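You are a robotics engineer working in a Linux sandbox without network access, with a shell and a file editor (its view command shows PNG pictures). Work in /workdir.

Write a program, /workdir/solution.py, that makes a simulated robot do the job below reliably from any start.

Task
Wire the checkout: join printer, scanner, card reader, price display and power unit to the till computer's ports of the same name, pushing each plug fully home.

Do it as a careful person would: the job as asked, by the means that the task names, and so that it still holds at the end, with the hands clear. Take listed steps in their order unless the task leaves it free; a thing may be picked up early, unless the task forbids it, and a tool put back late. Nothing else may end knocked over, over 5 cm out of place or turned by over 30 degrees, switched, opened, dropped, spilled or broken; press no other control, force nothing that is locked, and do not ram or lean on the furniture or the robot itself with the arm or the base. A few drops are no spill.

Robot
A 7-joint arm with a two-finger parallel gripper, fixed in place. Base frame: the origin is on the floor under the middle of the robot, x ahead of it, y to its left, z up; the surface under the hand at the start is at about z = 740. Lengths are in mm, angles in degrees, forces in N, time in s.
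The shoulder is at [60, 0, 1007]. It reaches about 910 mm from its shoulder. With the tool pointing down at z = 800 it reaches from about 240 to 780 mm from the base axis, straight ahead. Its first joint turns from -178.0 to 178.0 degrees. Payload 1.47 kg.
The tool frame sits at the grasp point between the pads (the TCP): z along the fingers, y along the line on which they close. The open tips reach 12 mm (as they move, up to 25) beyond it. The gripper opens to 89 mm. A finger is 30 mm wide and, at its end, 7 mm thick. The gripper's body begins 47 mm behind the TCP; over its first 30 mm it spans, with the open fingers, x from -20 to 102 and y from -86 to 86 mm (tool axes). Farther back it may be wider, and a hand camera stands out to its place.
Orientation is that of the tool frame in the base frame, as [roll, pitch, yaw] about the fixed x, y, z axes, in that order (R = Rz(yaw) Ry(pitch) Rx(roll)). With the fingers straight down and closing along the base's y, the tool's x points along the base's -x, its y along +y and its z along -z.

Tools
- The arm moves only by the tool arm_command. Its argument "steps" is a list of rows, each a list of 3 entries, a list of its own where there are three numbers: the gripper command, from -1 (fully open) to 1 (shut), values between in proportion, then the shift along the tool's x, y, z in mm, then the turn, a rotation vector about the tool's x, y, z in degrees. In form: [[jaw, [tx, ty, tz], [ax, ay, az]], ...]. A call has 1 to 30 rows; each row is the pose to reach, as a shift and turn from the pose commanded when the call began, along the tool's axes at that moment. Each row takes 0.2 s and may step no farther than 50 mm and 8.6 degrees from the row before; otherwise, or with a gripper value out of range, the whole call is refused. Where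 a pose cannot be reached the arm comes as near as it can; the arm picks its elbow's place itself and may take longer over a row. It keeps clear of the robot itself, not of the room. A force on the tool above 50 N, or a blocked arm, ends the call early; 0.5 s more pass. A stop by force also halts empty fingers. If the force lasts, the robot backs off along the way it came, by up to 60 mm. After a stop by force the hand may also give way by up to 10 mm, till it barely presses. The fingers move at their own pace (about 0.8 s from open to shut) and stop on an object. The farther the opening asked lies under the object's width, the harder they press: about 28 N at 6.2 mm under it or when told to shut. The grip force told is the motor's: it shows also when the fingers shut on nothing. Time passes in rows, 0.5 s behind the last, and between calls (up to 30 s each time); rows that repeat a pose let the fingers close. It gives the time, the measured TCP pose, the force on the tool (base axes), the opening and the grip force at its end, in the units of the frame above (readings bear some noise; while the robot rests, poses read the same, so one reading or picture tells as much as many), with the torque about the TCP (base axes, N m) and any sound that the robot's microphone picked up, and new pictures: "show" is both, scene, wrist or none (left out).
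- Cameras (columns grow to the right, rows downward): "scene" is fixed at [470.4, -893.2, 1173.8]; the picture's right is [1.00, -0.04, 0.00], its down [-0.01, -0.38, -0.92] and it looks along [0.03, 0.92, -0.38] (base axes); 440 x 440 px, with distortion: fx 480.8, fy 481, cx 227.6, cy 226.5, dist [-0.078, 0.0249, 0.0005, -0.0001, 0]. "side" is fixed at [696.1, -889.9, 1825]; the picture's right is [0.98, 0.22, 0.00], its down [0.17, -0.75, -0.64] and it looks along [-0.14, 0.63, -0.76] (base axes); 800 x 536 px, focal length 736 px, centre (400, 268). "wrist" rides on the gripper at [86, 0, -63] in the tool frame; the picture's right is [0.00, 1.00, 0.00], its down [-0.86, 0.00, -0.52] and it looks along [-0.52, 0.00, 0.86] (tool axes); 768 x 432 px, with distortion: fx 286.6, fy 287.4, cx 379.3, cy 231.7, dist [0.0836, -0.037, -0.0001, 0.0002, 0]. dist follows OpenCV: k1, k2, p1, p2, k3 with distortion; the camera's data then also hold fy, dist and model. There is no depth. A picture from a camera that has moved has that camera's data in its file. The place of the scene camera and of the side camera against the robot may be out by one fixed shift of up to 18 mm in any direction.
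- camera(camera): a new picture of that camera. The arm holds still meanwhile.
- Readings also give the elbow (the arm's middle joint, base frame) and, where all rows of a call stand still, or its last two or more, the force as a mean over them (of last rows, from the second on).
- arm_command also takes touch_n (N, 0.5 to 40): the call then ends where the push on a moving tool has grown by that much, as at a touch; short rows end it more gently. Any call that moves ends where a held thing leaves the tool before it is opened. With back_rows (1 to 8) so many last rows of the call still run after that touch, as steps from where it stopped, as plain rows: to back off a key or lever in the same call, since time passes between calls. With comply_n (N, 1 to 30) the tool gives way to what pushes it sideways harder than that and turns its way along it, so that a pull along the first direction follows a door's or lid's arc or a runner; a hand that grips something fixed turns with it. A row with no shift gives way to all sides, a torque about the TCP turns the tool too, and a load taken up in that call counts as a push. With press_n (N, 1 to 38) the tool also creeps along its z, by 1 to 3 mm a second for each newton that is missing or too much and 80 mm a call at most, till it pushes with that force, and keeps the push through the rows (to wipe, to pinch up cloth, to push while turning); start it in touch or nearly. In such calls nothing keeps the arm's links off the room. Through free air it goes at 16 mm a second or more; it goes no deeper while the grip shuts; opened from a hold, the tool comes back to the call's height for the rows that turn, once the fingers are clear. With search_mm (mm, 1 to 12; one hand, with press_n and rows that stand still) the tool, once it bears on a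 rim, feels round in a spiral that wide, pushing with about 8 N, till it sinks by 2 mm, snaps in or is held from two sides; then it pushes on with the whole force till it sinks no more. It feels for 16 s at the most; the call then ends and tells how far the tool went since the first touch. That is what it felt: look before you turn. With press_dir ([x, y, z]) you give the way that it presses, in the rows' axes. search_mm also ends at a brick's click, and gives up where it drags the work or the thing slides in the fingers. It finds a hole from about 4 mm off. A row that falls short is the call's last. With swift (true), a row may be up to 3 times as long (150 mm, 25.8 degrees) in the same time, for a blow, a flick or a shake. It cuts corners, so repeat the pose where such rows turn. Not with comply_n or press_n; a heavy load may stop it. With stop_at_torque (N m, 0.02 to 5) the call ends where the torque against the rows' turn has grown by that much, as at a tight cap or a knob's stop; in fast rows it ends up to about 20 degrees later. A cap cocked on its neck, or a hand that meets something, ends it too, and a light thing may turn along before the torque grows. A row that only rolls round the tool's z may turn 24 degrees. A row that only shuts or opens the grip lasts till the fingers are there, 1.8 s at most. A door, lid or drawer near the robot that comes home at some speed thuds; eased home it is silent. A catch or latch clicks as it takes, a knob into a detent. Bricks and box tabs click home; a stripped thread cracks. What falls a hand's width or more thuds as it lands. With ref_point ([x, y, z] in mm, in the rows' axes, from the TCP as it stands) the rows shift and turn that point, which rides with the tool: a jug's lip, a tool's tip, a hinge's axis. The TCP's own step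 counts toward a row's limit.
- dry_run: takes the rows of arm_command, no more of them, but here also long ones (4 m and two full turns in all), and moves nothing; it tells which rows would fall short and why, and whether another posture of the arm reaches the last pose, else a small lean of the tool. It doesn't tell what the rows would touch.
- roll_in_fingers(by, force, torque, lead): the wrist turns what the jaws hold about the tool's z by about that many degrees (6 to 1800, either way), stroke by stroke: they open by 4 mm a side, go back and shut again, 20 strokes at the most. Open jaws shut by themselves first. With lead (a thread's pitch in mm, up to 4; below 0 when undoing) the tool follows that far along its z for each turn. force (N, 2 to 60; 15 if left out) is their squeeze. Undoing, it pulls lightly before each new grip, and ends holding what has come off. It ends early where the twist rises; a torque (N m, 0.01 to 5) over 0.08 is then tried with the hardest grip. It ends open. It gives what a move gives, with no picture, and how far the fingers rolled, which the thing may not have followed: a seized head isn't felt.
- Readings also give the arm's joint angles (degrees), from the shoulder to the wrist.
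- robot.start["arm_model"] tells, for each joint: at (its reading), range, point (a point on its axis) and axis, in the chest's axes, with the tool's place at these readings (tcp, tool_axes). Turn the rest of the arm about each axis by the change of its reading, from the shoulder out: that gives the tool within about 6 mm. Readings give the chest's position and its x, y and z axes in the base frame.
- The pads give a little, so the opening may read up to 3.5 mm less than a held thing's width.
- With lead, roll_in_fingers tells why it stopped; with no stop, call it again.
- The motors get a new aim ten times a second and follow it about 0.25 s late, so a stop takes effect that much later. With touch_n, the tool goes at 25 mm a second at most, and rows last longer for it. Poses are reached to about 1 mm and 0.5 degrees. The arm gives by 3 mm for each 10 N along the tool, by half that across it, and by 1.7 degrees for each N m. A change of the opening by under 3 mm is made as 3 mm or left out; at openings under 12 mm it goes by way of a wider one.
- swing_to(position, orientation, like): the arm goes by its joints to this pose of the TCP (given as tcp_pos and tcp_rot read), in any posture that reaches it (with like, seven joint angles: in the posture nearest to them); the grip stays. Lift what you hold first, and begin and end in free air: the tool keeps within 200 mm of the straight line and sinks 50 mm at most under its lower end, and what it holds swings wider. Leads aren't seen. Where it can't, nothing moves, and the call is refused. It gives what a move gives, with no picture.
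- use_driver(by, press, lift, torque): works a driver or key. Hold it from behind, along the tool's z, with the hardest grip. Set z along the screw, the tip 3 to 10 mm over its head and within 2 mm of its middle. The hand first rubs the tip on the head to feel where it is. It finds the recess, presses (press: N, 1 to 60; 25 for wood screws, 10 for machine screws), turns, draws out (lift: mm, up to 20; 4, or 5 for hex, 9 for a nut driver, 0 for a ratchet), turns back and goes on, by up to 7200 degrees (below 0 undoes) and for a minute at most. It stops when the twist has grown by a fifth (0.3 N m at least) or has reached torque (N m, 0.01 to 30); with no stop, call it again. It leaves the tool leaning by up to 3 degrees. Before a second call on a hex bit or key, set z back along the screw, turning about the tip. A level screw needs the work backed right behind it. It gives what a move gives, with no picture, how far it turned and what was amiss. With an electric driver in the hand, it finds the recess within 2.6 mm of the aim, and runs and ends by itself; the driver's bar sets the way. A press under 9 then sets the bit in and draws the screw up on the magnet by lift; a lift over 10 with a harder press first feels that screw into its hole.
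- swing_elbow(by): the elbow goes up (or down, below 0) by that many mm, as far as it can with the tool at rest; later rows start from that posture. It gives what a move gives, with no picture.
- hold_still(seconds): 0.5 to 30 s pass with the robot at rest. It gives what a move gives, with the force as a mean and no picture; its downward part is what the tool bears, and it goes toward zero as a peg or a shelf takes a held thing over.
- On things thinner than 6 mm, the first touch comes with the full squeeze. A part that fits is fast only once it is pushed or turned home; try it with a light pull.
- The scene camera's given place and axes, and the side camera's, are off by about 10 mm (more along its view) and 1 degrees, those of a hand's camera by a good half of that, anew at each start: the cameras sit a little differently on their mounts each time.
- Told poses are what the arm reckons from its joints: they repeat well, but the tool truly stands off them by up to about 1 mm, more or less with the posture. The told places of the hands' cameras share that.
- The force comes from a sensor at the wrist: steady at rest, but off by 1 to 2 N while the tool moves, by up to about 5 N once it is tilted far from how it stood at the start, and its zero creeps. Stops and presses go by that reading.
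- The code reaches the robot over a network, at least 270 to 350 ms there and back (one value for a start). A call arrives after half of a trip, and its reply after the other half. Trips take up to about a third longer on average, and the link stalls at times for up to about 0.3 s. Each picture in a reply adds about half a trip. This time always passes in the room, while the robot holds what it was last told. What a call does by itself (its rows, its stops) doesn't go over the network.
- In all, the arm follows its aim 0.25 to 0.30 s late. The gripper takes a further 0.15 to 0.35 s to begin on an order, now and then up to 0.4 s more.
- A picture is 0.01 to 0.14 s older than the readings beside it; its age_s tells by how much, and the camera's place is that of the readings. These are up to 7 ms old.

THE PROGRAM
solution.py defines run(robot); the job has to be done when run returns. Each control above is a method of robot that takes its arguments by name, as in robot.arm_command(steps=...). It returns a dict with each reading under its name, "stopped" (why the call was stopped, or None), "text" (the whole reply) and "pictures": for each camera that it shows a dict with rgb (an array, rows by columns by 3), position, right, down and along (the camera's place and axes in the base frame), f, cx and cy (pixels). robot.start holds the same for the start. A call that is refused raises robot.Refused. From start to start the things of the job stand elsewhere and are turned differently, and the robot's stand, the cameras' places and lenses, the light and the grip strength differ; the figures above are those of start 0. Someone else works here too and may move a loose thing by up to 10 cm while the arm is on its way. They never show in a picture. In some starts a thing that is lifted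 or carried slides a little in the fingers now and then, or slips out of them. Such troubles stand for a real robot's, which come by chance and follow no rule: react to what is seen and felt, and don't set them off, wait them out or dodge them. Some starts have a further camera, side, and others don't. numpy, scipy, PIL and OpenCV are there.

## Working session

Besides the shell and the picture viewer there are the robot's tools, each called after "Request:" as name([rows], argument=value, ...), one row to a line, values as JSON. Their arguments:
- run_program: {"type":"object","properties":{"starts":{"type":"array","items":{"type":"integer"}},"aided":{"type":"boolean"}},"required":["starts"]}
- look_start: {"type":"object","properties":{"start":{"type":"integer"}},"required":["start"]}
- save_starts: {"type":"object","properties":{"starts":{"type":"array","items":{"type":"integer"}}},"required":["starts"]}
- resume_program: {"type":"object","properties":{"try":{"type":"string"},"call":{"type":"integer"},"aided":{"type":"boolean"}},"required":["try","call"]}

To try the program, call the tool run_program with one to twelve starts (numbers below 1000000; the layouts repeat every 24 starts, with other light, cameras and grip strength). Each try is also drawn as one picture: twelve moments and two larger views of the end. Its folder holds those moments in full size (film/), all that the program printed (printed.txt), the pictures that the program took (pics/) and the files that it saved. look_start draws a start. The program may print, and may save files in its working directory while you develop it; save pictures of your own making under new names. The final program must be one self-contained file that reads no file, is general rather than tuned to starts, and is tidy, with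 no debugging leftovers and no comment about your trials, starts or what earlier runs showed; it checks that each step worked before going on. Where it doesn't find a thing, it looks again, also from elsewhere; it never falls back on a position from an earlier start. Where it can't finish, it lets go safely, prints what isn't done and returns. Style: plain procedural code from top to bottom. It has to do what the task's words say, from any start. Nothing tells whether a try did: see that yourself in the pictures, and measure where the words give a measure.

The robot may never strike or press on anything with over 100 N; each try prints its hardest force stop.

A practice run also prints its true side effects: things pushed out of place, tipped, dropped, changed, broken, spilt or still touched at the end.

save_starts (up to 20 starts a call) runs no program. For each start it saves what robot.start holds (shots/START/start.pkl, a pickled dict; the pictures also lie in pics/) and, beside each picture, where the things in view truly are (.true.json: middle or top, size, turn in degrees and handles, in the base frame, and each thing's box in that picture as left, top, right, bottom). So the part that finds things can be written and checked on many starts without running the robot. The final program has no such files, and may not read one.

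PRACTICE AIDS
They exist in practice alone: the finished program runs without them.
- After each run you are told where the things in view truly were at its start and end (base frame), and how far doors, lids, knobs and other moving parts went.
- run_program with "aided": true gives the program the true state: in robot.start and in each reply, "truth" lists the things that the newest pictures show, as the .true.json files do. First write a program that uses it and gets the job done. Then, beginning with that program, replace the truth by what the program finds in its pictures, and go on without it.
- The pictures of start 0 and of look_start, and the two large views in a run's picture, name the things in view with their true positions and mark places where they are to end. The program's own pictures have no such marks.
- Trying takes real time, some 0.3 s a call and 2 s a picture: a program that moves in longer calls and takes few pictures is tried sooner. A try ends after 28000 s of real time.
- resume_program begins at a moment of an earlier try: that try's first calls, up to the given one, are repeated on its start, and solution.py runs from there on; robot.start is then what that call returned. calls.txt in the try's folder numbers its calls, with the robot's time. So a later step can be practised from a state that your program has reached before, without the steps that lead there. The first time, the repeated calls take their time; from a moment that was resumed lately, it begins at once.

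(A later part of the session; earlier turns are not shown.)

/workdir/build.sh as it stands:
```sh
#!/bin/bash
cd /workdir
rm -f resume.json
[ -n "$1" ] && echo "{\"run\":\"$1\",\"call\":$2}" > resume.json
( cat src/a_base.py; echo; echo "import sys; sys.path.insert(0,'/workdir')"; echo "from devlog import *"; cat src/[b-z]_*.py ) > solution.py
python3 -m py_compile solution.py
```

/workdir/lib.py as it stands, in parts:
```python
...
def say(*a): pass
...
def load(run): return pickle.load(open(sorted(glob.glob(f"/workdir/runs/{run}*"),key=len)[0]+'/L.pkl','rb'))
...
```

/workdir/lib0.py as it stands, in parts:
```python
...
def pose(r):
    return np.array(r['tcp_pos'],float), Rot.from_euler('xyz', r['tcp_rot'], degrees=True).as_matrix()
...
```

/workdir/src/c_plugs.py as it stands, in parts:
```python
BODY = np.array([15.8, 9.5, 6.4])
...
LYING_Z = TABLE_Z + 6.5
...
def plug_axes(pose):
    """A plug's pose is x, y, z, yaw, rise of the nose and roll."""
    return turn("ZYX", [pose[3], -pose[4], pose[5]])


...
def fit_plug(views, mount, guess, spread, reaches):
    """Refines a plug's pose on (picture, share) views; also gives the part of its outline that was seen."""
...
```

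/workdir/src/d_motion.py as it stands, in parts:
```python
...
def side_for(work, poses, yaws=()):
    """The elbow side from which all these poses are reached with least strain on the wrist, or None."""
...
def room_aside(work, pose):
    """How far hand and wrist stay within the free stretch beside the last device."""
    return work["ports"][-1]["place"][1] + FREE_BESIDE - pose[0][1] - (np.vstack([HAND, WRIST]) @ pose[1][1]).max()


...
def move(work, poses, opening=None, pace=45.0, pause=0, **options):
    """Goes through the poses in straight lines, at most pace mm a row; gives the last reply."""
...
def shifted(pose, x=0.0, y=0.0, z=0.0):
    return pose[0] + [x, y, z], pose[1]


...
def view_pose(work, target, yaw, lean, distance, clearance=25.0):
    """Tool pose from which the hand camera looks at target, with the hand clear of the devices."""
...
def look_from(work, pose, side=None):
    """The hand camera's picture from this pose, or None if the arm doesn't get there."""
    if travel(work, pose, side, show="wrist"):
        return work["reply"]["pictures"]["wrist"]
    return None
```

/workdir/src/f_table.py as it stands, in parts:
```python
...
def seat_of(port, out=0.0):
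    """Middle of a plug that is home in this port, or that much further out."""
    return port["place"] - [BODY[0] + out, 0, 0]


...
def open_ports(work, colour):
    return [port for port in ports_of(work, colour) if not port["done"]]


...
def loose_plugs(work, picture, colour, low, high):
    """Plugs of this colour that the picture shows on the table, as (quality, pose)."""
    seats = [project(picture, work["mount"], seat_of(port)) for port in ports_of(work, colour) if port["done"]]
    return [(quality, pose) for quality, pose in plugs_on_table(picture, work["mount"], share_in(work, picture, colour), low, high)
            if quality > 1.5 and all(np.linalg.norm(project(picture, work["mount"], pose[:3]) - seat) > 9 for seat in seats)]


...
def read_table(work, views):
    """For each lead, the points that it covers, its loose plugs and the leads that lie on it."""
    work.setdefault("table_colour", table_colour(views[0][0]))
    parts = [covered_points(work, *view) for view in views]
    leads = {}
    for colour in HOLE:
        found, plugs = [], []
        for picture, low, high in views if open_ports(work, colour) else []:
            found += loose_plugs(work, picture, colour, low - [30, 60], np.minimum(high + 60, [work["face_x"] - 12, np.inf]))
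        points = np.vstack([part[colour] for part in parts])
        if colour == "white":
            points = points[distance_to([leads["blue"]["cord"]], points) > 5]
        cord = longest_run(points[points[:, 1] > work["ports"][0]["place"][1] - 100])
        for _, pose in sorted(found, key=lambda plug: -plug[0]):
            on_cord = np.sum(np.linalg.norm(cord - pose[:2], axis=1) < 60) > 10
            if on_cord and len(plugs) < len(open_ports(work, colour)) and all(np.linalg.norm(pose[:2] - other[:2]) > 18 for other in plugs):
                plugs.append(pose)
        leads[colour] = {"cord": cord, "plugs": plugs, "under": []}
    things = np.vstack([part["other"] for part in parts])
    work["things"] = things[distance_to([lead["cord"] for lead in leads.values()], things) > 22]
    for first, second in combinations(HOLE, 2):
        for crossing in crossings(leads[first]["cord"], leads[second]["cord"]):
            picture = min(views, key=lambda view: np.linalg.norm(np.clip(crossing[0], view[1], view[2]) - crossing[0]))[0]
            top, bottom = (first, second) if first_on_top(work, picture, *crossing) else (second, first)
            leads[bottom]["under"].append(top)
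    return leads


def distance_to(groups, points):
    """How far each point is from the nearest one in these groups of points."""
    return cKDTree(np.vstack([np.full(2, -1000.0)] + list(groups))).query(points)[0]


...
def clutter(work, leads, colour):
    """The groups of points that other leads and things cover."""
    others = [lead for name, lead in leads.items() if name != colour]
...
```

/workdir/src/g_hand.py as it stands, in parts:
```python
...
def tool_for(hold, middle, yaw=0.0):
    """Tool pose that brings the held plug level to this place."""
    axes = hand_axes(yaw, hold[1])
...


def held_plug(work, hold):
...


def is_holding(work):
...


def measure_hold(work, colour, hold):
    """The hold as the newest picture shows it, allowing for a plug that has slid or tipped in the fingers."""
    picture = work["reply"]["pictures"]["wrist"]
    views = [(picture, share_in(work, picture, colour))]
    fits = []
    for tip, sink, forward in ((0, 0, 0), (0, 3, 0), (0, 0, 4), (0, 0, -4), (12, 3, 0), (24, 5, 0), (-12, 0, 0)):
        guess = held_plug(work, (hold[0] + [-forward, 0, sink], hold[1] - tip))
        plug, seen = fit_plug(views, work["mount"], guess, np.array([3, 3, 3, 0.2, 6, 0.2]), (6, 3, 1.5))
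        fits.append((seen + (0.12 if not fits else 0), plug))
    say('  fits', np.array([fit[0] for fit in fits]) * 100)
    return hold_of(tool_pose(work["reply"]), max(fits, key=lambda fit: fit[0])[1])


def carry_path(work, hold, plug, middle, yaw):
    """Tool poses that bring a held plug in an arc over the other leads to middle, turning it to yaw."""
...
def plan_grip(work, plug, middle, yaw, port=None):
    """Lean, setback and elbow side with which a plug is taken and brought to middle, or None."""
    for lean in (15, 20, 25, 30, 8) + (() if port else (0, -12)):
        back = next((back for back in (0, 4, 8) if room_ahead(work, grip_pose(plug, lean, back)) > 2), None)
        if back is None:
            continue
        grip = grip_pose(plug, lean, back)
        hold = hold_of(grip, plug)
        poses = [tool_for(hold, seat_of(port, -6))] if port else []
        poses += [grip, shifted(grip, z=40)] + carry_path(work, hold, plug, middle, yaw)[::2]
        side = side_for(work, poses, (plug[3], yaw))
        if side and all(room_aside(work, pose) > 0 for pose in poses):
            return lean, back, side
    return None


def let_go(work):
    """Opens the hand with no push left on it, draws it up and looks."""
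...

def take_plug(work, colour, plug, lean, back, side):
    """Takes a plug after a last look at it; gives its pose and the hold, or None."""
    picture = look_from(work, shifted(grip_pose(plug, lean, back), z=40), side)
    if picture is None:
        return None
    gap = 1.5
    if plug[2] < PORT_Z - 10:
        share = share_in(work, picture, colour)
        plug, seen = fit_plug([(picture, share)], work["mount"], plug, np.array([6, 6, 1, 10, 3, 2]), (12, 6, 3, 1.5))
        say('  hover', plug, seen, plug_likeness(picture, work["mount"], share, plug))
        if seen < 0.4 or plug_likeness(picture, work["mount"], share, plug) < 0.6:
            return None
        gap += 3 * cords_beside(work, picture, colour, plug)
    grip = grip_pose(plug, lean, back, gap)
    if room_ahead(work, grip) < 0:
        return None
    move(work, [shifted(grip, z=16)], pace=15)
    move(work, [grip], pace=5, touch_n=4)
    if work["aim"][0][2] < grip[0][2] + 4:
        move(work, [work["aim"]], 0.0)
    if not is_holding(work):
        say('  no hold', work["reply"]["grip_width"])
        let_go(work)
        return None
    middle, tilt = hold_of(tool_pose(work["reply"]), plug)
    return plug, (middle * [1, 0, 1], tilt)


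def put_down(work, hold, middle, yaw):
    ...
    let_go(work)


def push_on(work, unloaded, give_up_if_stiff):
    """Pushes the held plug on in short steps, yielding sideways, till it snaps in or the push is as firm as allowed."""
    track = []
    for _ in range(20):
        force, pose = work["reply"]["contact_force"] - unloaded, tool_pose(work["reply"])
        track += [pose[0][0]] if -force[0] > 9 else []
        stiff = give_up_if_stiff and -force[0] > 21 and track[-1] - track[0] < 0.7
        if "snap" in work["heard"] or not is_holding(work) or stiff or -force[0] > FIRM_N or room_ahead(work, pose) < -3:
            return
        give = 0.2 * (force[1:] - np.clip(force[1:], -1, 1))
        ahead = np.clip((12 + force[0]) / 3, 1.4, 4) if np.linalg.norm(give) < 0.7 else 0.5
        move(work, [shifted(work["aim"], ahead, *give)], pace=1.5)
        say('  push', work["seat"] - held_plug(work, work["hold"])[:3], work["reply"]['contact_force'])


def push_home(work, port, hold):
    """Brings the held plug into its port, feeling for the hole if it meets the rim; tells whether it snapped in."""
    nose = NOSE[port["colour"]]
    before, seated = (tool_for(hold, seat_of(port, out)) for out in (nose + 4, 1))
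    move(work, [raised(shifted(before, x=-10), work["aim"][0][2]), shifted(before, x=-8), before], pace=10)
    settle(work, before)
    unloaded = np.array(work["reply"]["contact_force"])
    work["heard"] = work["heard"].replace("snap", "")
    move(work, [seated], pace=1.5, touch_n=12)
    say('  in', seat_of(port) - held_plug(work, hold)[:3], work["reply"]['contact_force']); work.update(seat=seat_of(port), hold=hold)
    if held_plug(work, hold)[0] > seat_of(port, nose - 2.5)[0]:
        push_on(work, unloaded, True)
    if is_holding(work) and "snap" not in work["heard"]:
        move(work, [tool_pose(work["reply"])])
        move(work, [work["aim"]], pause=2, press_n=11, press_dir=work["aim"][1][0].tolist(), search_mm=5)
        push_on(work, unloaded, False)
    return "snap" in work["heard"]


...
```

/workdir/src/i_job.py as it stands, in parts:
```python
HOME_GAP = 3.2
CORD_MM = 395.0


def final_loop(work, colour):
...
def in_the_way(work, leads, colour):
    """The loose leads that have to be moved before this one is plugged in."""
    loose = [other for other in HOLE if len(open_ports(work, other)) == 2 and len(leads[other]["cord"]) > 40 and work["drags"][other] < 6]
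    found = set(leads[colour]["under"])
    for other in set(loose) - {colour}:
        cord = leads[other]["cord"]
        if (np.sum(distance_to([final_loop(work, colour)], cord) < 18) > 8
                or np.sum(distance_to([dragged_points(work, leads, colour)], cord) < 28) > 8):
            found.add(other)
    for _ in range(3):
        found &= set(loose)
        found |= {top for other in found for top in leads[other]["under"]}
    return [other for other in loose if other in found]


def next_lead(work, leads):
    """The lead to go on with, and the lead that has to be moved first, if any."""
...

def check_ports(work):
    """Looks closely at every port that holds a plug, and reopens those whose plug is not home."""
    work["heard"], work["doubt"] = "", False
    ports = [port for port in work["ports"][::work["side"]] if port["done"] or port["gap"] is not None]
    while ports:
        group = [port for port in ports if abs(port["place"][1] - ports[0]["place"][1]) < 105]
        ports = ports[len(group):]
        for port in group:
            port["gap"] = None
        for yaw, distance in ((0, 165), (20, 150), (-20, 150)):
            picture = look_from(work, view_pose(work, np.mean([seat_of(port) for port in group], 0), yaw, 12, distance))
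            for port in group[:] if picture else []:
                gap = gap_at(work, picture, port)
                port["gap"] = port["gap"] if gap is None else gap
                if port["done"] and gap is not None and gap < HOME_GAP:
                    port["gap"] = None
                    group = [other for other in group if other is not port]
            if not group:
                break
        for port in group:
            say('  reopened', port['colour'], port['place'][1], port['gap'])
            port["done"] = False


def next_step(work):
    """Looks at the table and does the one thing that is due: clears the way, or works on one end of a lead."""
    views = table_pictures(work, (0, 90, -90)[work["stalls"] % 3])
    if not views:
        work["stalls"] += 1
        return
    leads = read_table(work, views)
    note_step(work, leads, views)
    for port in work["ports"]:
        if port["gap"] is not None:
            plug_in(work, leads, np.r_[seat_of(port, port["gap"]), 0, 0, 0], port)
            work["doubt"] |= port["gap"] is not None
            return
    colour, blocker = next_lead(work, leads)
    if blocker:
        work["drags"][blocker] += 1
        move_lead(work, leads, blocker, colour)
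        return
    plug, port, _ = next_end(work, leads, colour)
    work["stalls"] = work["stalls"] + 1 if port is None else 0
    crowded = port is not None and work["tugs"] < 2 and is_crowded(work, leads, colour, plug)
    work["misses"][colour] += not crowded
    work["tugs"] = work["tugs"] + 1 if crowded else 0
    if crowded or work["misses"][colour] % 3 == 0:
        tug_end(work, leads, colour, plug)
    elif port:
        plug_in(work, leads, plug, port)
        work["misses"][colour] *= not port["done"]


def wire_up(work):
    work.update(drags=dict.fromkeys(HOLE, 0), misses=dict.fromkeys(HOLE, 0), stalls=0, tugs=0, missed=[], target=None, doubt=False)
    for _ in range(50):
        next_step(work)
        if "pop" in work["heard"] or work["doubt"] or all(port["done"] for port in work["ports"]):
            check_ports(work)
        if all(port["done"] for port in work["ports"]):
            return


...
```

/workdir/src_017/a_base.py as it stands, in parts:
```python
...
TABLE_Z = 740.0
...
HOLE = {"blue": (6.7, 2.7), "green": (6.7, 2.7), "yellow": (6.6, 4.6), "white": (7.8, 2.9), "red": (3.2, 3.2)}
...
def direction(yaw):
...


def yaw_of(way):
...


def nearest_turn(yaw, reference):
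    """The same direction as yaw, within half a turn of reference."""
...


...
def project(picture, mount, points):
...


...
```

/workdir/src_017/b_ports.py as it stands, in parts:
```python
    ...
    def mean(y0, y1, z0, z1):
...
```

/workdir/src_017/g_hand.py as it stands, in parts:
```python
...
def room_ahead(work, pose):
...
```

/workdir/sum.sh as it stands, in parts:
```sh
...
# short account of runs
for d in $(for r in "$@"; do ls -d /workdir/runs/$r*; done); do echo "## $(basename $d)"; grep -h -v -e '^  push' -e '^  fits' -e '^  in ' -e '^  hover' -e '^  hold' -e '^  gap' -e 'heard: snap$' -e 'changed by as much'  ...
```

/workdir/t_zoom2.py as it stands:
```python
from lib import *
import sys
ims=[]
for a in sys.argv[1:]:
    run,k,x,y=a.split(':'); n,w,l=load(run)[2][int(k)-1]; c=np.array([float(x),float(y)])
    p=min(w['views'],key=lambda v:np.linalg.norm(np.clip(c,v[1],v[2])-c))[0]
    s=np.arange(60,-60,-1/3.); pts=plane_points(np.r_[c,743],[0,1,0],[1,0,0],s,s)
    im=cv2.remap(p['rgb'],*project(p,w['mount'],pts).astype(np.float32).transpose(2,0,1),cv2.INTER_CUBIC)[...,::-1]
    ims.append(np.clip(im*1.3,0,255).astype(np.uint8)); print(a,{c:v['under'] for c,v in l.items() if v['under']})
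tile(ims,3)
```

View /workdir/tmp/a.png

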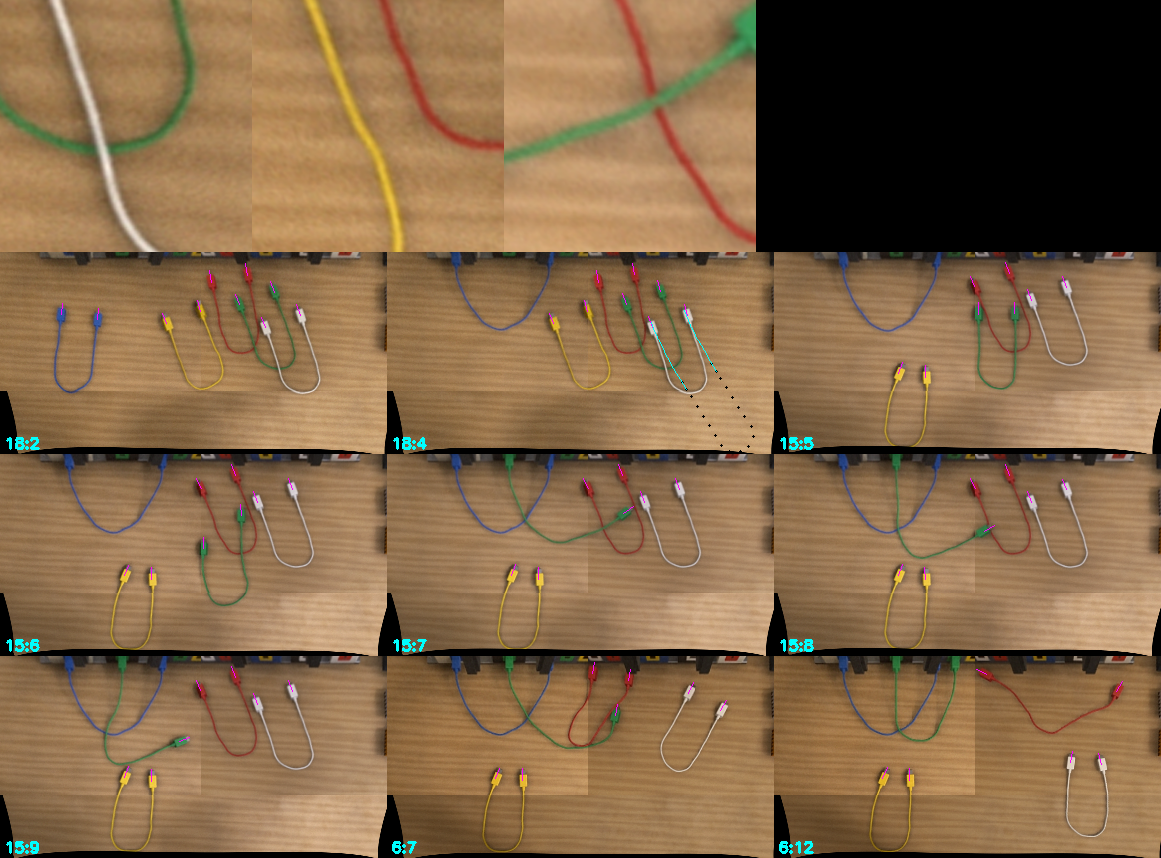

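```bash
cd /workdir && cp -r src src_018 && cat > sub.py <<'E'
def sub(f,a,b):
    s=open('/workdir/src/'+f).read(); assert s.count(a)==1,(f,a,s.count(a)); open('/workdir/src/'+f,'w').write(s.replace(a,b))
E
python3 - <<'E'
from sub import sub
sub('f_table.py','''            leads[bottom]["under"].append(top)
''','''            leads[bottom]["under"].append(top)
            leads[top]["over"].append((bottom, crossing[0]))
''')
sub('f_table.py','"under": []}','"under": [], "over": []}')
sub('f_table.py','its loose plugs and the leads that lie on it."""','its loose plugs, the leads that lie on it and where it lies on others."""')
sub('f_table.py','''            if quality > 1.5 and all(np.linalg.norm(project(picture, work["mount"], pose[:3]) - seat) > 9 for seat in seats)]''',
'''            if quality > 1.5 and pose[0] < high[0]
            and all(np.linalg.norm(project(picture, work["mount"], pose[:3]) - seat) > 9 for seat in seats)]''')
# hold and hover
sub('g_hand.py','''(12, 3, 0), (24, 5, 0), (-12, 0, 0)):''','''(12, 3, 0), (24, 5, 0), (-12, 0, 0)):''')
sub('g_hand.py','''        fits.append((seen + (0.12 if not fits else 0), plug))
''','''        fits.append((seen + (0.12 if not fits else 0) - 0.04 * max(0, held_plug(work, hold)[4] - plug[4] - 3), plug))
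''')
sub('g_hand.py','''        plug, seen = fit_plug([(picture, share)], work["mount"], plug, np.array([6, 6, 1, 10, 3, 2]), (12, 6, 3, 1.5))
''','''        flat, tail_up = (fit_plug([(picture, share)], work["mount"], plug + change, np.array([6, 6, 1, 10, 3, 2]), (12, 6, 3, 1.5))
                         for change in (0, [0, 0, 4, 0, -14, 0]))
        plug, seen = tail_up if tail_up[1] > flat[1] + 0.12 else flat
''')
sub('g_hand.py','''    if not is_holding(work):
        say('  no hold', work["reply"]["grip_width"])
        let_go(work)
        return None
''','''    if abs(work["reply"]["grip_width"] - 2 * BODY[2]) < 1.5:
        lay_flat(work, plug)
        return None
    if not is_holding(work):
        say('  no hold', work["reply"]["grip_width"])
        let_go(work)
        return None
''')
sub('g_hand.py','''def take_plug(''','''def lay_flat(work, plug):
    """Tips over a held plug that stood on its edge, to the other side each time."""
    work["tip"] = -work["tip"]
    middle, lying = np.r_[plug[:2], TABLE_Z + BODY[1]], work["aim"]
    roll = Rotation.from_rotvec(work["tip"] * np.r_[direction(plug[3]), 0], degrees=True).as_matrix()
    tipped = middle + roll @ (lying[0] - middle) + [0, 0, 9], roll @ lying[1]
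    say('  lay flat', work["tip"])
    if room_ahead(work, tipped) > 5 and room_aside(work, tipped) > 0:
        move(work, [shifted(lying, z=25), shifted(tipped, z=16)], pace=10)
        move(work, [tipped], pace=4, touch_n=3)
    move(work, [work["aim"]], 19.0)
    place, axes = work["aim"]
    move(work, [(place - 35 * axes[:, 2], axes), shifted(lying, z=60)], pace=10)


def take_plug(''')
sub('g_hand.py','''        poses = [tool_for(hold, seat_of(port, -6))] if port else []''','''        poses = [tool_for((hold[0], hold[1] - 2), seat_of(port, -6))] if port else []''')
sub('g_hand.py','''    if held_plug(work, hold)[0] > seat_of(port, nose - 2.5)[0]:
        push_on(work, unloaded, True)
''','''    push_on(work, unloaded, True)
''')
sub('g_hand.py','''search_mm=5)
''','''search_mm=5)
        found, to_nose = held_plug(work, hold), np.array([BODY[0] + nose - 2, 0, 0])
        move(work, [tool_for(hold, found[:3] + plug_axes(found) @ to_nose - to_nose)], pace=1, touch_n=12)
''')
sub('g_hand.py','-force[0] > 21 and','-force[0] > 19 and')
sub('i_job.py','''        for port in group:
            port["gap"] = None
        for yaw, distance in ((0, 165), (20, 150), (-20, 150)):
            picture = look_from(work, view_pose(work, np.mean([seat_of(port) for port in group], 0), yaw, 12, distance))
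''','''        for port in group:
            port["gap"] = None
        middle = np.mean([seat_of(port) for port in group], 0)
        for yaw, lean, distance in ((0, 12, 165), (20, 12, 150), (-20, 12, 150), (0.6 * yaw_of(middle), 27, 170)):
            picture = look_from(work, view_pose(work, middle, yaw, lean, distance))
''')
sub('i_job.py','work["drags"][other] < 6]','work["drags"][other] < MOST_DRAGS]')
sub('i_job.py','CORD_MM = 395.0\n','CORD_MM = 395.0\nMOST_DRAGS = 4\n')
sub('i_job.py','''    colour, blocker = next_lead(work, leads)
    if blocker:
        work["drags"][blocker] += 1
''','''    note_snag(work, leads)
    if work["unwinds"] < 3 and unwind(work, leads):
        work["unwinds"] += 1
        return
    colour, blocker = next_lead(work, leads)
    if blocker:
        work["drags"][blocker] += 1
        work["dragged"] = blocker, leads
''')
sub('i_job.py','''def check_ports(''','''def note_snag(work, leads):
    """Bars a lead from being dragged again if its last drag took another lead along."""
    dragged, before = work.pop("dragged", (None, {}))
    for colour in set(before) - {dragged}:
        if len(leads[colour]["cord"]) and np.median(distance_to([before[colour]["cord"]], leads[colour]["cord"])) > 25:
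            say('  snag', dragged, colour)
            work["drags"][dragged] = MOST_DRAGS


def unwind(work, leads):
    """Where two loose cords are wound round each other, lifts the end that is on top back over; tells whether it tried."""
    loose = [colour for colour in HOLE if len(open_ports(work, colour)) == 2]
    ends = [(np.linalg.norm(plug[:2] - near), colour, other, plug, near, far)
            for colour in loose for other, near in leads[colour]["over"] if other in loose
            for below, far in leads[other]["over"] if below == colour
            for plug in sorted(leads[colour]["plugs"], key=lambda plug: np.linalg.norm(plug[:2] - near))[:1]
            if np.linalg.norm(plug[:2] - near) < np.linalg.norm(plug[:2] - far)]
    if not ends:
        return False
    _, colour, other, plug, near, far = min(ends, key=lambda end: end[0])
    cord = leads[other]["cord"]
    beyond = cord[(np.linalg.norm(cord - near, axis=1) < 60) & ((cord - near) @ (plug[:2] - near) > 0)]
    way = yaw_of(beyond.mean(0) - near)
    back = -np.sign(nearest_turn(yaw_of(plug[:2] - near) - way, 0))
    yaws = nearest_turn(way, plug[3]) + back * np.arange(12, 60, 3.0)
    spots = far + direction(yaws) * (np.linalg.norm(plug[:2] - far) - 5)
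    merit = np.minimum(distance_to(clutter(work, leads, colour), spots), 35) - 0.1 * np.abs(yaws - way)
    best = np.argmax(merit - np.maximum(spots[:, 0] - work["face_x"] + 50, 0))
    middle = np.r_[spots[best], LYING_Z]
    plan = plan_grip(work, plug, middle, yaws[best])
    say('unwind', colour, other, plug[:4], middle, yaws[best], plan)
    taken = take_plug(work, colour, plug, *plan) if plan else None
    if taken:
        move(work, carry_path(work, taken[1], taken[0], middle, yaws[best]), pace=15)
        put_down(work, taken[1], middle, yaws[best])
    return True


def check_ports(''')
sub('i_job.py','stalls=0, tugs=0, missed','stalls=0, tugs=0, unwinds=0, tip=48, missed')
E
cat > t_unw.py <<'E'
import lib,sys,types
from lib import *
for a in sys.argv[1:]:
    run,step=a.split(':'); L,W,S,M=load(run); n,w,_=S[int(step)-1]
    w['robot']=types.SimpleNamespace(start={'arm_model':M,'chest position':L[0][2]['chest position']})
    leads=read_table(w,w['views']); lib.say=print; lib.take_plug=lambda *a:None
    print(a,{c:[(o,p.round().tolist()) for o,p in l['over']] for c,l in leads.items() if l['over']}); unwind(w,leads)
L,W,S,M=load('018_start5'); n,w,l=S[3]; w['robot']=types.SimpleNamespace(start={'arm_model':M,'chest position':L[0][2]['chest position']})
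port=w['ports'][-1]; print(plan_grip(w,np.array([411,482,746.5,-45,0,0]),seat_of(port,30)+[0,-34,32],0,port))
m=seat_of(port); print(side_for(w,[view_pose(w,m,0.6*yaw_of(m),27,170)]))
E
python3 t_unw.py 018_start7:2 018_start12:2; python3 t_zoom2.py 018_start12:2:500:-200 018_start12:2:520:-130; cp tmp/a.png tmp/b.png;  python3 maps.py 0.36 2 018_start12:2,6 2>/dev/null; python3 -c "
import cv2,numpy as np
a,b=cv2.imread('tmp/a.png'),cv2.imread('tmp/b.png')[:,:720]; b=np.pad(b,((0,0),(0,a.shape[1]-b.shape[1]),(0,0))); cv2.imwrite('tmp/a.png',np.vstack([b,a]))"
```

```text
018_start7:2 {'yellow': [('red', [500.0, 133.0])], 'white': [('green', [489.0, -184.0])], 'red': [('yellow', [528.0, 127.0])]}
unwind red yellow [636.86802015  69.59882875 746.49470782 -28.6609617 ] [637.55573444 180.97326335 746.5       ] 19.36769802520095 (15, 0, -1)
018_start12:2 {'green': [('white', [571.0, -192.0])], 'white': [('green', [485.0, -248.0])], 'red': [('yellow', [518.0, 84.0]), ('yellow', [534.0, -9.0])]}
unwind green white [ 607.19676426 -166.51222782  746.49441407   30.45660702] [ 573.82748691 -358.99792788  746.5       ] -51.22651403459858 (15, 0, 1)
(30, 0, -1)
-1
018_start12:2:500:-200 {'green': ['white'], 'yellow': ['red', 'red'], 'white': ['green']}
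018_start12:2:520:-130 {'green': ['white'], 'yellow': ['red', 'red'], 'white': ['green']}
```

View /workdir/tmp/a.png

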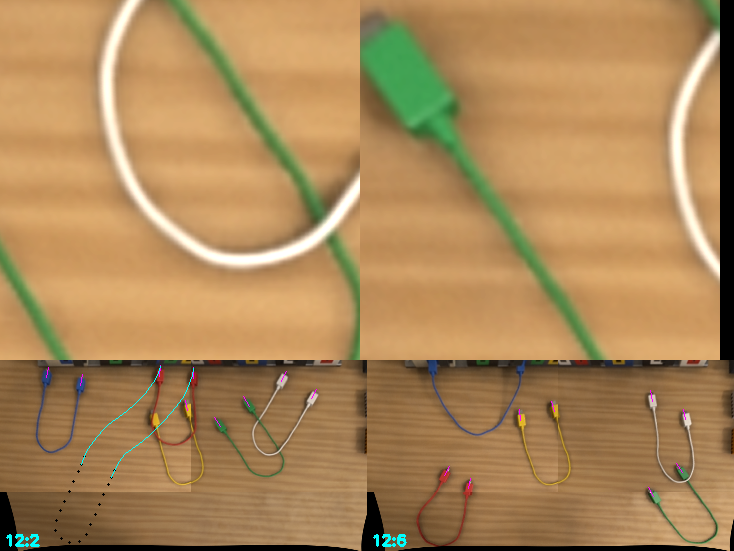

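```bash
cd /workdir && python3 - <<'E'
from sub import sub
sub('i_job.py','''    way = yaw_of(beyond.mean(0) - near)
    back = -np.sign(nearest_turn(yaw_of(plug[:2] - near) - way, 0))
    yaws = nearest_turn(way, plug[3]) + back * np.arange(12, 60, 3.0)
    spots = far + direction(yaws) * (np.linalg.norm(plug[:2] - far) - 5)
    merit = np.minimum(distance_to(clutter(work, leads, colour), spots), 35) - 0.1 * np.abs(yaws - way)
    best = np.argmax(merit - np.maximum(spots[:, 0] - work["face_x"] + 50, 0))
    middle = np.r_[spots[best], LYING_Z]
''','''    turns = np.sign(nearest_turn(yaw_of(beyond.mean(0) - near) - yaw_of(plug[:2] - near), 0)) * np.arange(15, 100, 3.0)
    yaws = nearest_turn(yaw_of(plug[:2] - far), plug[3]) + turns
    lines = far + direction(yaws)[:, None] * np.linspace(0.4, 0.97, 15)[:, None] * np.linalg.norm(plug[:2] - far)
    merit = np.minimum(distance_to(clutter(work, leads, colour), lines[:, -1]), 35) - 0.2 * np.abs(turns)
    merit += 2 * np.minimum(distance_to([cord], lines).min(1), 12) - np.maximum(lines[:, -1, 0] - work["face_x"] + 50, 0)
    best = np.argmax(merit)
    middle = np.r_[lines[best, -1], LYING_Z]
''')
E
python3 t_unw.py 018_start7:2 018_start12:2 | grep unwind; ./build.sh
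```

```text
unwind red yellow [636.86802015  69.59882875 746.49470782 -28.6609617 ] [639.78052455 175.79235828 746.5       ] 17.157164960188652 (15, 0, -1)
unwind green white [ 607.19676426 -166.51222782  746.49441407   30.45660702] [ 626.04807909 -268.74219972  746.5       ] -8.280153824236322 (15, 0, 1)
```

Request:
run_program(starts=[7,12,1,2,3,4,9,10], aided=true)

```text
start 7: the program ran to its end; ended at 839 s after 400 calls; force stops 0; side effects: none; picture: runs/019_start7/film.png
truly, at the start (base frame, mm): blue lead middle [492.0, 351.0, 743.0]; blue plug middle [620.0, 351.0, 746.0], turned -112.0 degrees; blue plug middle [584.0, 262.0, 746.0], turned -112.0 degrees; green lead middle [554.0, -192.0, 743.0]; green plug middle [648.0, -105.0, 746.0], turned -69.0 degrees; green plug middle [682.0, -194.0, 746.0], turned -69.0 degrees; yellow lead middle [547.0, 178.0, 744.0]; yellow plug middle [664.0, 233.0, 746.0], turned -85.0 degrees; yellow plug middle [671.0, 137.0, 746.0], turned -85.0 degrees; white lead middle [420.0, -225.0, 743.0]; white plug middle [543.0, -190.0, 747.0], turned -96.0 degrees; white plug middle [533.0, -285.0, 746.0], turned -96.0 degrees; red lead middle [510.0, 76.0, 743.0]; red plug middle [635.0, 70.0, 746.0], turned -117.0 degrees; red plug middle [600.0, -19.0, 746.0], turned -114.0 degrees; orange gum box middle [508.0, -510.0, 758.0], turned -92.0 degrees
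truly, at the end (base frame, mm): blue lead middle [590.0, 223.0, 753.0]; blue plug middle [696.0, 335.0, 770.0], turned -89.0 degrees; blue plug middle [696.0, 108.0, 771.0], turned -91.0 degrees; green lead middle [581.0, 130.0, 755.0]; green plug middle [696.0, 205.0, 771.0], turned -90.0 degrees; green plug middle [696.0, 61.0, 771.0], turned -90.0 degrees; yellow lead middle [585.0, -75.0, 752.0]; yellow plug middle [697.0, 15.0, 770.0], turned -90.0 degrees; yellow plug middle [697.0, -174.0, 770.0], turned -91.0 degrees; white lead middle [594.0, -147.0, 755.0]; white plug middle [696.0, -31.0, 770.0], turned -89.0 degrees; white plug middle [696.0, -275.0, 771.0], turned -90.0 degrees; red lead middle [606.0, -225.0, 755.0]; red plug middle [696.0, -77.0, 771.0], turned -90.0 degrees; red plug middle [696.0, -372.0, 770.0], turned -90.0 degrees

start 12: the program ran to its end; ended at 735 s after 342 calls; force stops 0; side effects: none; picture: runs/019_start12/film.png
truly, at the start (base frame, mm): blue lead middle [557.0, 373.0, 743.0]; blue plug middle [683.0, 395.0, 746.0], turned -102.0 degrees; blue plug middle [663.0, 301.0, 746.0], turned -102.0 degrees; green lead middle [480.0, -194.0, 743.0]; green plug middle [550.0, -87.0, 746.0], turned -55.0 degrees; green plug middle [604.0, -166.0, 747.0], turned -55.0 degrees; yellow lead middle [464.0, 21.0, 743.0]; yellow plug middle [568.0, 99.0, 746.0], turned -75.0 degrees; yellow plug middle [593.0, 6.0, 746.0], turned -75.0 degrees; white lead middle [546.0, -235.0, 744.0]; white plug middle [672.0, -255.0, 746.0], turned -121.0 degrees; white plug middle [624.0, -338.0, 746.0], turned -121.0 degrees; red lead middle [568.0, 44.0, 747.0]; red plug middle [685.0, 84.0, 746.0], turned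 -93.0 degrees; red plug middle [681.0, -12.0, 746.0], turned -93.0 degrees
truly, at the end (base frame, mm): blue lead middle [590.0, 221.0, 753.0]; blue plug middle [696.0, 335.0, 770.0], turned -90.0 degrees; blue plug middle [696.0, 108.0, 770.0], turned -90.0 degrees; green lead middle [582.0, 137.0, 754.0]; green plug middle [696.0, 205.0, 771.0], turned -89.0 degrees; green plug middle [696.0, 61.0, 771.0], turned -90.0 degrees; yellow lead middle [585.0, -84.0, 754.0]; yellow plug middle [697.0, 15.0, 771.0], turned -89.0 degrees; yellow plug middle [698.0, -175.0, 770.0], turned -90.0 degrees; white lead middle [594.0, -150.0, 752.0]; white plug middle [695.0, -31.0, 771.0], turned -90.0 degrees; white plug middle [696.0, -275.0, 770.0], turned -91.0 degrees; red lead middle [607.0, -225.0, 755.0]; red plug middle [697.0, -77.0, 770.0], turned -90.0 degrees; red plug middle [696.0, -372.0, 770.0], turned -90.0 degrees

start 1: the program ran to its end; ended at 1043 s after 504 calls; force stops 0; side effects: none; picture: runs/019_start1/film.png
truly, at the start (base frame, mm): blue lead middle [531.0, 372.0, 743.0]; blue plug middle [654.0, 409.0, 746.0], turned -95.0 degrees; blue plug middle [645.0, 313.0, 746.0], turned -95.0 degrees; green lead middle [434.0, -36.0, 743.0]; green plug middle [536.0, 43.0, 747.0], turned -71.0 degrees; green plug middle [561.0, -48.0, 746.0], turned -74.0 degrees; yellow lead middle [469.0, 146.0, 743.0]; yellow plug middle [573.0, 233.0, 746.0], turned -68.0 degrees; yellow plug middle [591.0, 139.0, 747.0], turned -66.0 degrees; white lead middle [473.0, -181.0, 743.0]; white plug middle [583.0, -115.0, 746.0], turned -81.0 degrees; white plug middle [598.0, -210.0, 746.0], turned -81.0 degrees; red lead middle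 [544.0, 55.0, 743.0]; red plug middle [669.0, 86.0, 746.0], turned -96.0 degrees; red plug middle [656.0, -9.0, 746.0], turned -98.0 degrees
truly, at the end (base frame, mm): blue lead middle [590.0, 273.0, 754.0]; blue plug middle [696.0, 385.0, 771.0], turned -89.0 degrees; blue plug middle [696.0, 158.0, 771.0], turned -90.0 degrees; green lead middle [582.0, 175.0, 753.0]; green plug middle [696.0, 255.0, 771.0], turned -90.0 degrees; green plug middle [696.0, 111.0, 770.0], turned -90.0 degrees; yellow lead middle [587.0, -20.0, 757.0]; yellow plug middle [698.0, 65.0, 770.0], turned -90.0 degrees; yellow plug middle [698.0, -125.0, 770.0], turned -90.0 degrees; white lead middle [594.0, -93.0, 752.0]; white plug middle [696.0, 19.0, 771.0], turned -90.0 degrees; white plug middle [696.0, -224.0, 770.0], turned -91.0 degrees; red lead middle [612.0, -161.0, 754.0]; red plug middle [696.0, -27.0, 771.0], turned -90.0 degrees; red plug middle [697.0, -321.0, 770.0], turned -92.0 degrees

start 2: the program ran to its end; ended at 646 s after 315 calls; force stops 0; side effects: none; picture: runs/019_start2/film.png
truly, at the start (base frame, mm): blue lead middle [439.0, 180.0, 743.0]; blue plug middle [554.0, 237.0, 746.0], turned -86.0 degrees; blue plug middle [561.0, 141.0, 746.0], turned -86.0 degrees; green lead middle [530.0, -194.0, 743.0]; green plug middle [648.0, -146.0, 746.0], turned -90.0 degrees; green plug middle [649.0, -242.0, 746.0], turned -90.0 degrees; yellow lead middle [457.0, -40.0, 744.0]; yellow plug middle [549.0, 51.0, 746.0], turned -67.0 degrees; yellow plug middle [588.0, -37.0, 746.0], turned -69.0 degrees; white lead middle [532.0, -368.0, 743.0]; white plug middle [660.0, -360.0, 746.0], turned -108.0 degrees; white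 plug middle [630.0, -451.0, 746.0], turned -108.0 degrees; red lead middle [553.0, -32.0, 743.0]; red plug middle [672.0, 25.0, 746.0], turned -86.0 degrees; red plug middle [670.0, -72.0, 746.0], turned -83.0 degrees
truly, at the end (base frame, mm): blue lead middle [590.0, 174.0, 754.0]; blue plug middle [696.0, 285.0, 771.0], turned -89.0 degrees; blue plug middle [696.0, 58.0, 771.0], turned -91.0 degrees; green lead middle [582.0, 81.0, 754.0]; green plug middle [696.0, 155.0, 770.0], turned -90.0 degrees; green plug middle [696.0, 11.0, 771.0], turned -90.0 degrees; yellow lead middle [585.0, -136.0, 753.0]; yellow plug middle [697.0, -35.0, 770.0], turned -90.0 degrees; yellow plug middle [698.0, -225.0, 770.0], turned -90.0 degrees; white lead middle [594.0, -203.0, 752.0]; white plug middle [696.0, -81.0, 771.0], turned -89.0 degrees; white plug middle [696.0, -325.0, 771.0], turned -91.0 degrees; red lead middle [606.0, -275.0, 754.0]; red plug middle [696.0, -127.0, 770.0], turned -90.0 degrees; red plug middle [696.0, -422.0, 771.0], turned -90.0 degrees

start 3: the program ran to its end; ended at 641 s after 303 calls; force stops 0; side effects: none; picture: runs/019_start3/film.png
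truly, at the start (base frame, mm): blue lead middle [553.0, 194.0, 743.0]; blue plug middle [627.0, 299.0, 746.0], turned -57.0 degrees; blue plug middle [679.0, 218.0, 746.0], turned -57.0 degrees; green lead middle [511.0, -177.0, 743.0]; green plug middle [640.0, -189.0, 746.0], turned -118.0 degrees; green plug middle [595.0, -274.0, 746.0], turned -118.0 degrees; yellow lead middle [531.0, 66.0, 743.0]; yellow plug middle [632.0, 147.0, 746.0], turned -73.0 degrees; yellow plug middle [660.0, 55.0, 746.0], turned -73.0 degrees; white lead middle [511.0, -398.0, 743.0]; white plug middle [621.0, -332.0, 746.0], turned -81.0 degrees; white plug middle [636.0, -426.0, 746.0], turned -81.0 degrees; red lead middle [497.0, -63.0, 743.0]; red plug middle [621.0, -33.0, 746.0], turned -97.0 degrees; red plug middle [609.0, -128.0, 746.0], turned -102.0 degrees
truly, at the end (base frame, mm): blue lead middle [590.0, 173.0, 753.0]; blue plug middle [696.0, 285.0, 770.0], turned -89.0 degrees; blue plug middle [696.0, 58.0, 771.0], turned -90.0 degrees; green lead middle [581.0, 80.0, 753.0]; green plug middle [696.0, 155.0, 771.0], turned -90.0 degrees; green plug middle [695.0, 11.0, 771.0], turned -90.0 degrees; yellow lead middle [585.0, -135.0, 753.0]; yellow plug middle [698.0, -35.0, 770.0], turned -90.0 degrees; yellow plug middle [697.0, -225.0, 770.0], turned -90.0 degrees; white lead middle [594.0, -202.0, 752.0]; white plug middle [696.0, -81.0, 771.0], turned -89.0 degrees; white plug middle [696.0, -324.0, 770.0], turned -91.0 degrees; red lead middle [606.0, -273.0, 754.0]; red plug middle [696.0, -127.0, 770.0], turned -90.0 degrees; red plug middle [696.0, -422.0, 771.0], turned -90.0 degrees

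start 4: the program ran to its end; ended at 664 s after 317 calls; force stops 0; side effects: none; picture: runs/019_start4/film.png
truly, at the start (base frame, mm): blue lead middle [513.0, 227.0, 743.0]; blue plug middle [622.0, 295.0, 746.0], turned -80.0 degrees; blue plug middle [639.0, 201.0, 746.0], turned -80.0 degrees; green lead middle [414.0, -102.0, 743.0]; green plug middle [541.0, -83.0, 746.0], turned -104.0 degrees; green plug middle [518.0, -177.0, 746.0], turned -104.0 degrees; yellow lead middle [511.0, 68.0, 743.0]; yellow plug middle [623.0, 135.0, 746.0], turned -81.0 degrees; yellow plug middle [638.0, 40.0, 746.0], turned -81.0 degrees; white lead middle [416.0, -271.0, 743.0]; white plug middle [542.0, -254.0, 746.0], turned -104.0 degrees; white plug middle [519.0, -347.0, 746.0], turned -104.0 degrees; red lead middle [541.0, -208.0, 745.0]; red plug middle [646.0, -137.0, 746.0], turned -81.0 degrees; red plug middle [661.0, -231.0, 746.0], turned -81.0 degrees
truly, at the end (base frame, mm): blue lead middle [590.0, 120.0, 753.0]; blue plug middle [696.0, 235.0, 771.0], turned -90.0 degrees; blue plug middle [696.0, 7.0, 770.0], turned -91.0 degrees; green lead middle [581.0, 38.0, 754.0]; green plug middle [696.0, 105.0, 771.0], turned -90.0 degrees; green plug middle [696.0, -39.0, 771.0], turned -90.0 degrees; yellow lead middle [585.0, -184.0, 753.0]; yellow plug middle [698.0, -85.0, 771.0], turned -90.0 degrees; yellow plug middle [698.0, -274.0, 770.0], turned -91.0 degrees; white lead middle [595.0, -250.0, 752.0]; white plug middle [696.0, -131.0, 771.0], turned -90.0 degrees; white plug middle [696.0, -375.0, 770.0], turned -91.0 degrees; red lead middle [606.0, -323.0, 753.0]; red plug middle [696.0, -177.0, 770.0], turned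 -90.0 degrees; red plug middle [696.0, -471.0, 771.0], turned -91.0 degrees

start 9: the program ran to its end; ended at 678 s after 321 calls; force stops 0; side effects: none; picture: runs/019_start9/film.png
truly, at the start (base frame, mm): blue lead middle [479.0, 312.0, 743.0]; blue plug middle [607.0, 311.0, 746.0], turned -113.0 degrees; blue plug middle [570.0, 222.0, 747.0], turned -113.0 degrees; green lead middle [553.0, -71.0, 743.0]; green plug middle [674.0, -36.0, 746.0], turned -98.0 degrees; green plug middle [661.0, -131.0, 746.0], turned -98.0 degrees; yellow lead middle [530.0, 193.0, 743.0]; yellow plug middle [649.0, 245.0, 746.0], turned -88.0 degrees; yellow plug middle [652.0, 149.0, 746.0], turned -88.0 degrees; white lead middle [449.0, -109.0, 743.0]; white plug middle [577.0, -114.0, 746.0], turned -114.0 degrees; white plug middle [538.0, -202.0, 746.0], turned -114.0 degrees; red lead middle [542.0, 54.0, 743.0]; red plug middle [660.0, 105.0, 746.0], turned -89.0 degrees; red plug middle [662.0, 9.0, 746.0], turned -89.0 degrees
truly, at the end (base frame, mm): blue lead middle [591.0, 275.0, 753.0]; blue plug middle [696.0, 385.0, 771.0], turned -89.0 degrees; blue plug middle [696.0, 157.0, 771.0], turned -91.0 degrees; green lead middle [586.0, 167.0, 753.0]; green plug middle [696.0, 255.0, 771.0], turned -90.0 degrees; green plug middle [696.0, 111.0, 771.0], turned -90.0 degrees; yellow lead middle [586.0, -35.0, 753.0]; yellow plug middle [698.0, 65.0, 771.0], turned -90.0 degrees; yellow plug middle [698.0, -125.0, 770.0], turned -90.0 degrees; white lead middle [593.0, -104.0, 753.0]; white plug middle [695.0, 19.0, 771.0], turned -90.0 degrees; white plug middle [696.0, -225.0, 771.0], turned -91.0 degrees; red lead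 middle [606.0, -174.0, 755.0]; red plug middle [696.0, -27.0, 771.0], turned -90.0 degrees; red plug middle [696.0, -322.0, 770.0], turned -90.0 degrees

start 10: the program ran to its end; ended at 631 s after 309 calls; force stops 0; side effects: none; picture: runs/019_start10/film.png
truly, at the start (base frame, mm): blue lead middle [463.0, 223.0, 743.0]; blue plug middle [564.0, 302.0, 746.0], turned -74.0 degrees; blue plug middle [590.0, 209.0, 746.0], turned -74.0 degrees; green lead middle [441.0, -62.0, 743.0]; green plug middle [569.0, -51.0, 746.0], turned -107.0 degrees; green plug middle [541.0, -143.0, 746.0], turned -107.0 degrees; yellow lead middle [503.0, 51.0, 743.0]; yellow plug middle [597.0, 141.0, 746.0], turned -68.0 degrees; yellow plug middle [633.0, 51.0, 746.0], turned -68.0 degrees; white lead middle [545.0, -322.0, 743.0]; white plug middle [665.0, -279.0, 746.0], turned -93.0 degrees; white plug middle [661.0, -375.0, 746.0], turned -93.0 degrees; red lead middle [548.0, -72.0, 743.0]; red plug middle [658.0, -25.0, 746.0], turned -82.0 degrees; red plug middle [671.0, -120.0, 746.0], turned -82.0 degrees
truly, at the end (base frame, mm): blue lead middle [590.0, 173.0, 754.0]; blue plug middle [696.0, 285.0, 771.0], turned -89.0 degrees; blue plug middle [696.0, 58.0, 771.0], turned -90.0 degrees; green lead middle [581.0, 88.0, 754.0]; green plug middle [696.0, 155.0, 771.0], turned -90.0 degrees; green plug middle [696.0, 11.0, 771.0], turned -90.0 degrees; yellow lead middle [586.0, -125.0, 753.0]; yellow plug middle [698.0, -35.0, 771.0], turned -90.0 degrees; yellow plug middle [698.0, -225.0, 771.0], turned -90.0 degrees; white lead middle [594.0, -204.0, 753.0]; white plug middle [696.0, -81.0, 771.0], turned -90.0 degrees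; white plug middle [696.0, -325.0, 771.0], turned -91.0 degrees; red lead middle [606.0, -274.0, 756.0]; red plug middle [697.0, -127.0, 771.0], turned -89.0 degrees; red plug middle [697.0, -422.0, 771.0], turned -90.0 degrees
```

```bash
cd /workdir && cp -r src src_019 && sed -i "s/| cut -c1-170 | tr/| sed 's\/^plan \\\\([a-z]\\\\)[a-z]* .* False (.*\/regrip-\\\\1\/; s\/^unwind \\\\([a-z]\\\\).*\/unwind-\\\\1\/; s\/^\\\\([a-z]\\\\)([0-9,-]*)>\/\\\\1>\/' | cut -c1-150 | tr/" sum.sh && ./sum.sh 019; python3 t_err.py 019
```

```text
## 019_start1
P19 [2] park-gw #32 [255.7, 406.0, 829.8] F [-0.2, 0.0, -0.1] w 2.90 REACH the arm would meet the robot's body; short by 4.0 mm and 0.0 degrees) [3] park-rw [4] snag red yellow w>-225 [5] w>18 [6] w>18 [7] tug-r [8] tug-r cord False 20.40 [9] r>-27 no hold 32.40 [10] tug-r cord False 20.40 [11] tug-r [12] r>-27 [13] regrip-r [14] r>-322 [15] y>64 [16] tug-y #274 [491.6, 116.9, 768.2] F [0.3, -0.7, 0.6] w 2.90 heard: pop reopened yellow 64.30 None [17] y>64 [18] tug-y #319 [510.6, 126.9, 767.7] F [0.2, -0.2, 0.3] w 2.90 heard: pop reopened yellow 64.30 None [19] y>64 [20] tug-y [21] tug-y [22] y>-125 [23] b>383 [24] b>156 [25] g>110 [26] g>254 end calls 504 clock 1042.90 real 896 cpu 66 done rwyrwygbgb 

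## 019_start10
P19 [2] park-yb [3] b>283 [4] b>56 #81 [686.1, 58.1, 795.6] F [-8.8, -6.7, -6.6] w 18.70 the tool went since the first touch: [5.3, -0.6, -0.9] [5] park-rg [6] g>153 [7] g>10 [8] w>-326 [9] w>-81 [10] y>-35 [11] y>-225 [12] r>-423 [13] r>-128 end calls 309 clock 631.10 real 615 cpu 38 done rwyrwygbgb 

## 019_start12
P19 [2] unwind-g [3] park-rb [4] b>107 [5] b>335 [6] park-ww [7] park-gw [8] w>-30 [9] w>-274 [10] y>-174 [11] y>15 [12] g>205 [13] g>61 [14] regrip-r [15] r>-371 [16] r>-76 end calls 342 clock 734.50 real 690 cpu 40 done rwyrwygbgb 

## 019_start2
P18 [2] b>284 [3] b>56 [4] park-yg [5] park-rg [6] g>154 [7] g>10 [8] w>-81 [9] regrip-w [10] w>-325 [11] r>-422 [12] r>-127 [13] y>-225 [14] y>-35 end calls 315 clock 646.00 real 590 cpu 37 done rwyrwygbgb 

## 019_start3
P18 [2] park-yb [3] b>285 [4] b>57 [5] g>155 [6] g>11 [7] park-rw [8] w>-81 [9] w>-324 [10] r>-127 [11] regrip-r [12] r>-421 [13] y>-225 [14] y>-34 end calls 303 clock 641.30 real 600 cpu 36 done rwyrwygbgb 

## 019_start4
P18 [2] park-yb [3] b>8 [4] b>235 [5] park-rg [6] g>105 [7] g>-37 [8] w>-373 no hold 31.90 [9] w>-373 [10] w>-129 [11] r>-175 [12] regrip-r [13] r>-470 [14] y>-273 [15] y>-83 end calls 317 clock 663.50 real 591 cpu 40 done rwyrwygbgb 

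## 019_start7
P19 [2] unwind-r [3] park-yb [4] park-rb [5] b>335 [6] b>107 [7] park-wg [8] g>205 [9] tug-g [10] g>61 [11] y>15 [12] y>-174 [13] w>-30 [14] w>-273 #275 [678.1, -271.5, 798.8] F [0.5, 0.3, 0.1] w 18.90 REACH the arm is stretched; short by 4.0 mm and 0.0 degrees) #277 [679.7, -270.8, 798.4] F [0.0, -0.2, -0.3] w 18.90 REACH the arm is stretched; short by 4.0 mm and 0.0 degrees) #279 [682.2, -269.7, 796.8] F [0.2, 0.0, -0.3] w 18.90 REACH the arm is stretched; short by 4.0 mm and 0.0 degrees) #282 [684.1, -267.8, 796.3] F [-4.9, 0.4, -0.9] w 18.90 REACH the arm is stretched; short by 4.0 mm and 0.0 degrees) #289 [684.1, -267.7, 796.2] F [-11.6, -0.1, 1.8] w 18.90 REACH the arm is stretched; short by 4.0 mm and 0.0 degrees) #292 [684.2, -267.7, 796.2] F [-12.7, -0.7, 1.8] w 18.90 REACH the arm is stretched; short by 4.0 mm and 0.0 degrees) #297 [684.1, -260.6, 798.1] F [-7.9, 0.8, -2.3] w 18.90 the tool went since the first touch: [0.2, 5.4, 2.4] #300 [684.4, -261.2, 798.9] F [-9.8, -0.2, -0.5] w 18.90 REACH the arm is stretched; short by 3.0 mm and 0.0 degrees) #315 [684.6, -260.9, 798.9] F [-24.4, 0.3, 1.9] w 18.90 REACH the arm is stretched; short by 3.0 mm and 0.0 degrees) #318 [685.1, -260.9, 798.9] F [-27.8, -0.5, 2.2] w 18.90 REACH the arm is stretched; short by 3.0 mm and 0.0 degrees) [15] w>-273 [16] r>-371 [17] r>-76 end calls 400 clock 838.50 real 755 cpu 51 done rwyrwygbgb 

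## 019_start9
P19 [2] park-bb [3] park-yb [4] b>384 [5] b>157 [6] park-rg [7] g>254 [8] g>110 [9] w>-224 [10] w>19 [11] y>-124 [12] y>64 [13] regrip-r [14] r>-321 [15] r>-26 end calls 321 clock 678.20 real 651 cpu 39 done rwyrwygbgb 

019_start1 [ 3.9 -0.1  0.1  0.6] [1.9 0.4 0.9 1.1] w15 w15 r14 r14 y15 y22 y15 y13 b15 b16 g15 g14
019_start10 [ 3.6 -1.2 -1.   2. ] [1.2 0.3 0.4 0.5] b17 b20S g14 g17 w17 w16 y18 y23 r15 r15
019_start12 [2.8 0.5 0.  0.8] [1.1 0.4 0.8 0.9] b16 b16 w15 w16 y18 y15 g16 g16 r15 r16
019_start2 [ 2.6 -0.8 -0.6  1.5] [1.5 0.2 0.6 1. ] b15 b16 g15 g18 w16 w15 r16 r14 y15 y14
019_start3 [2.9 0.1 0.1 1.3] [1.6 0.2 0.6 0.8] b16 b15 g14 g14 w18 w17 r15 r16 y14 y15
019_start4 [ 3.2  0.6 -0.2  1. ] [1.3 0.3 0.6 0.6] b16 b14 g16 g14 w16 w14 r14 r15 y15 y18
019_start7 [ 3.7  0.3 -0.2  2.3] [2.3 0.5 1.2 1. ] b15 b15 g14 g14 y14 y13 w18 w28S! w19 r15 r15
019_start9 [ 3.4  0.1 -0.2  1.3] [1.3 0.4 0.4 0.8] b15 b15 g17 g15 w19 w13 y15 y18 r14 r15
```

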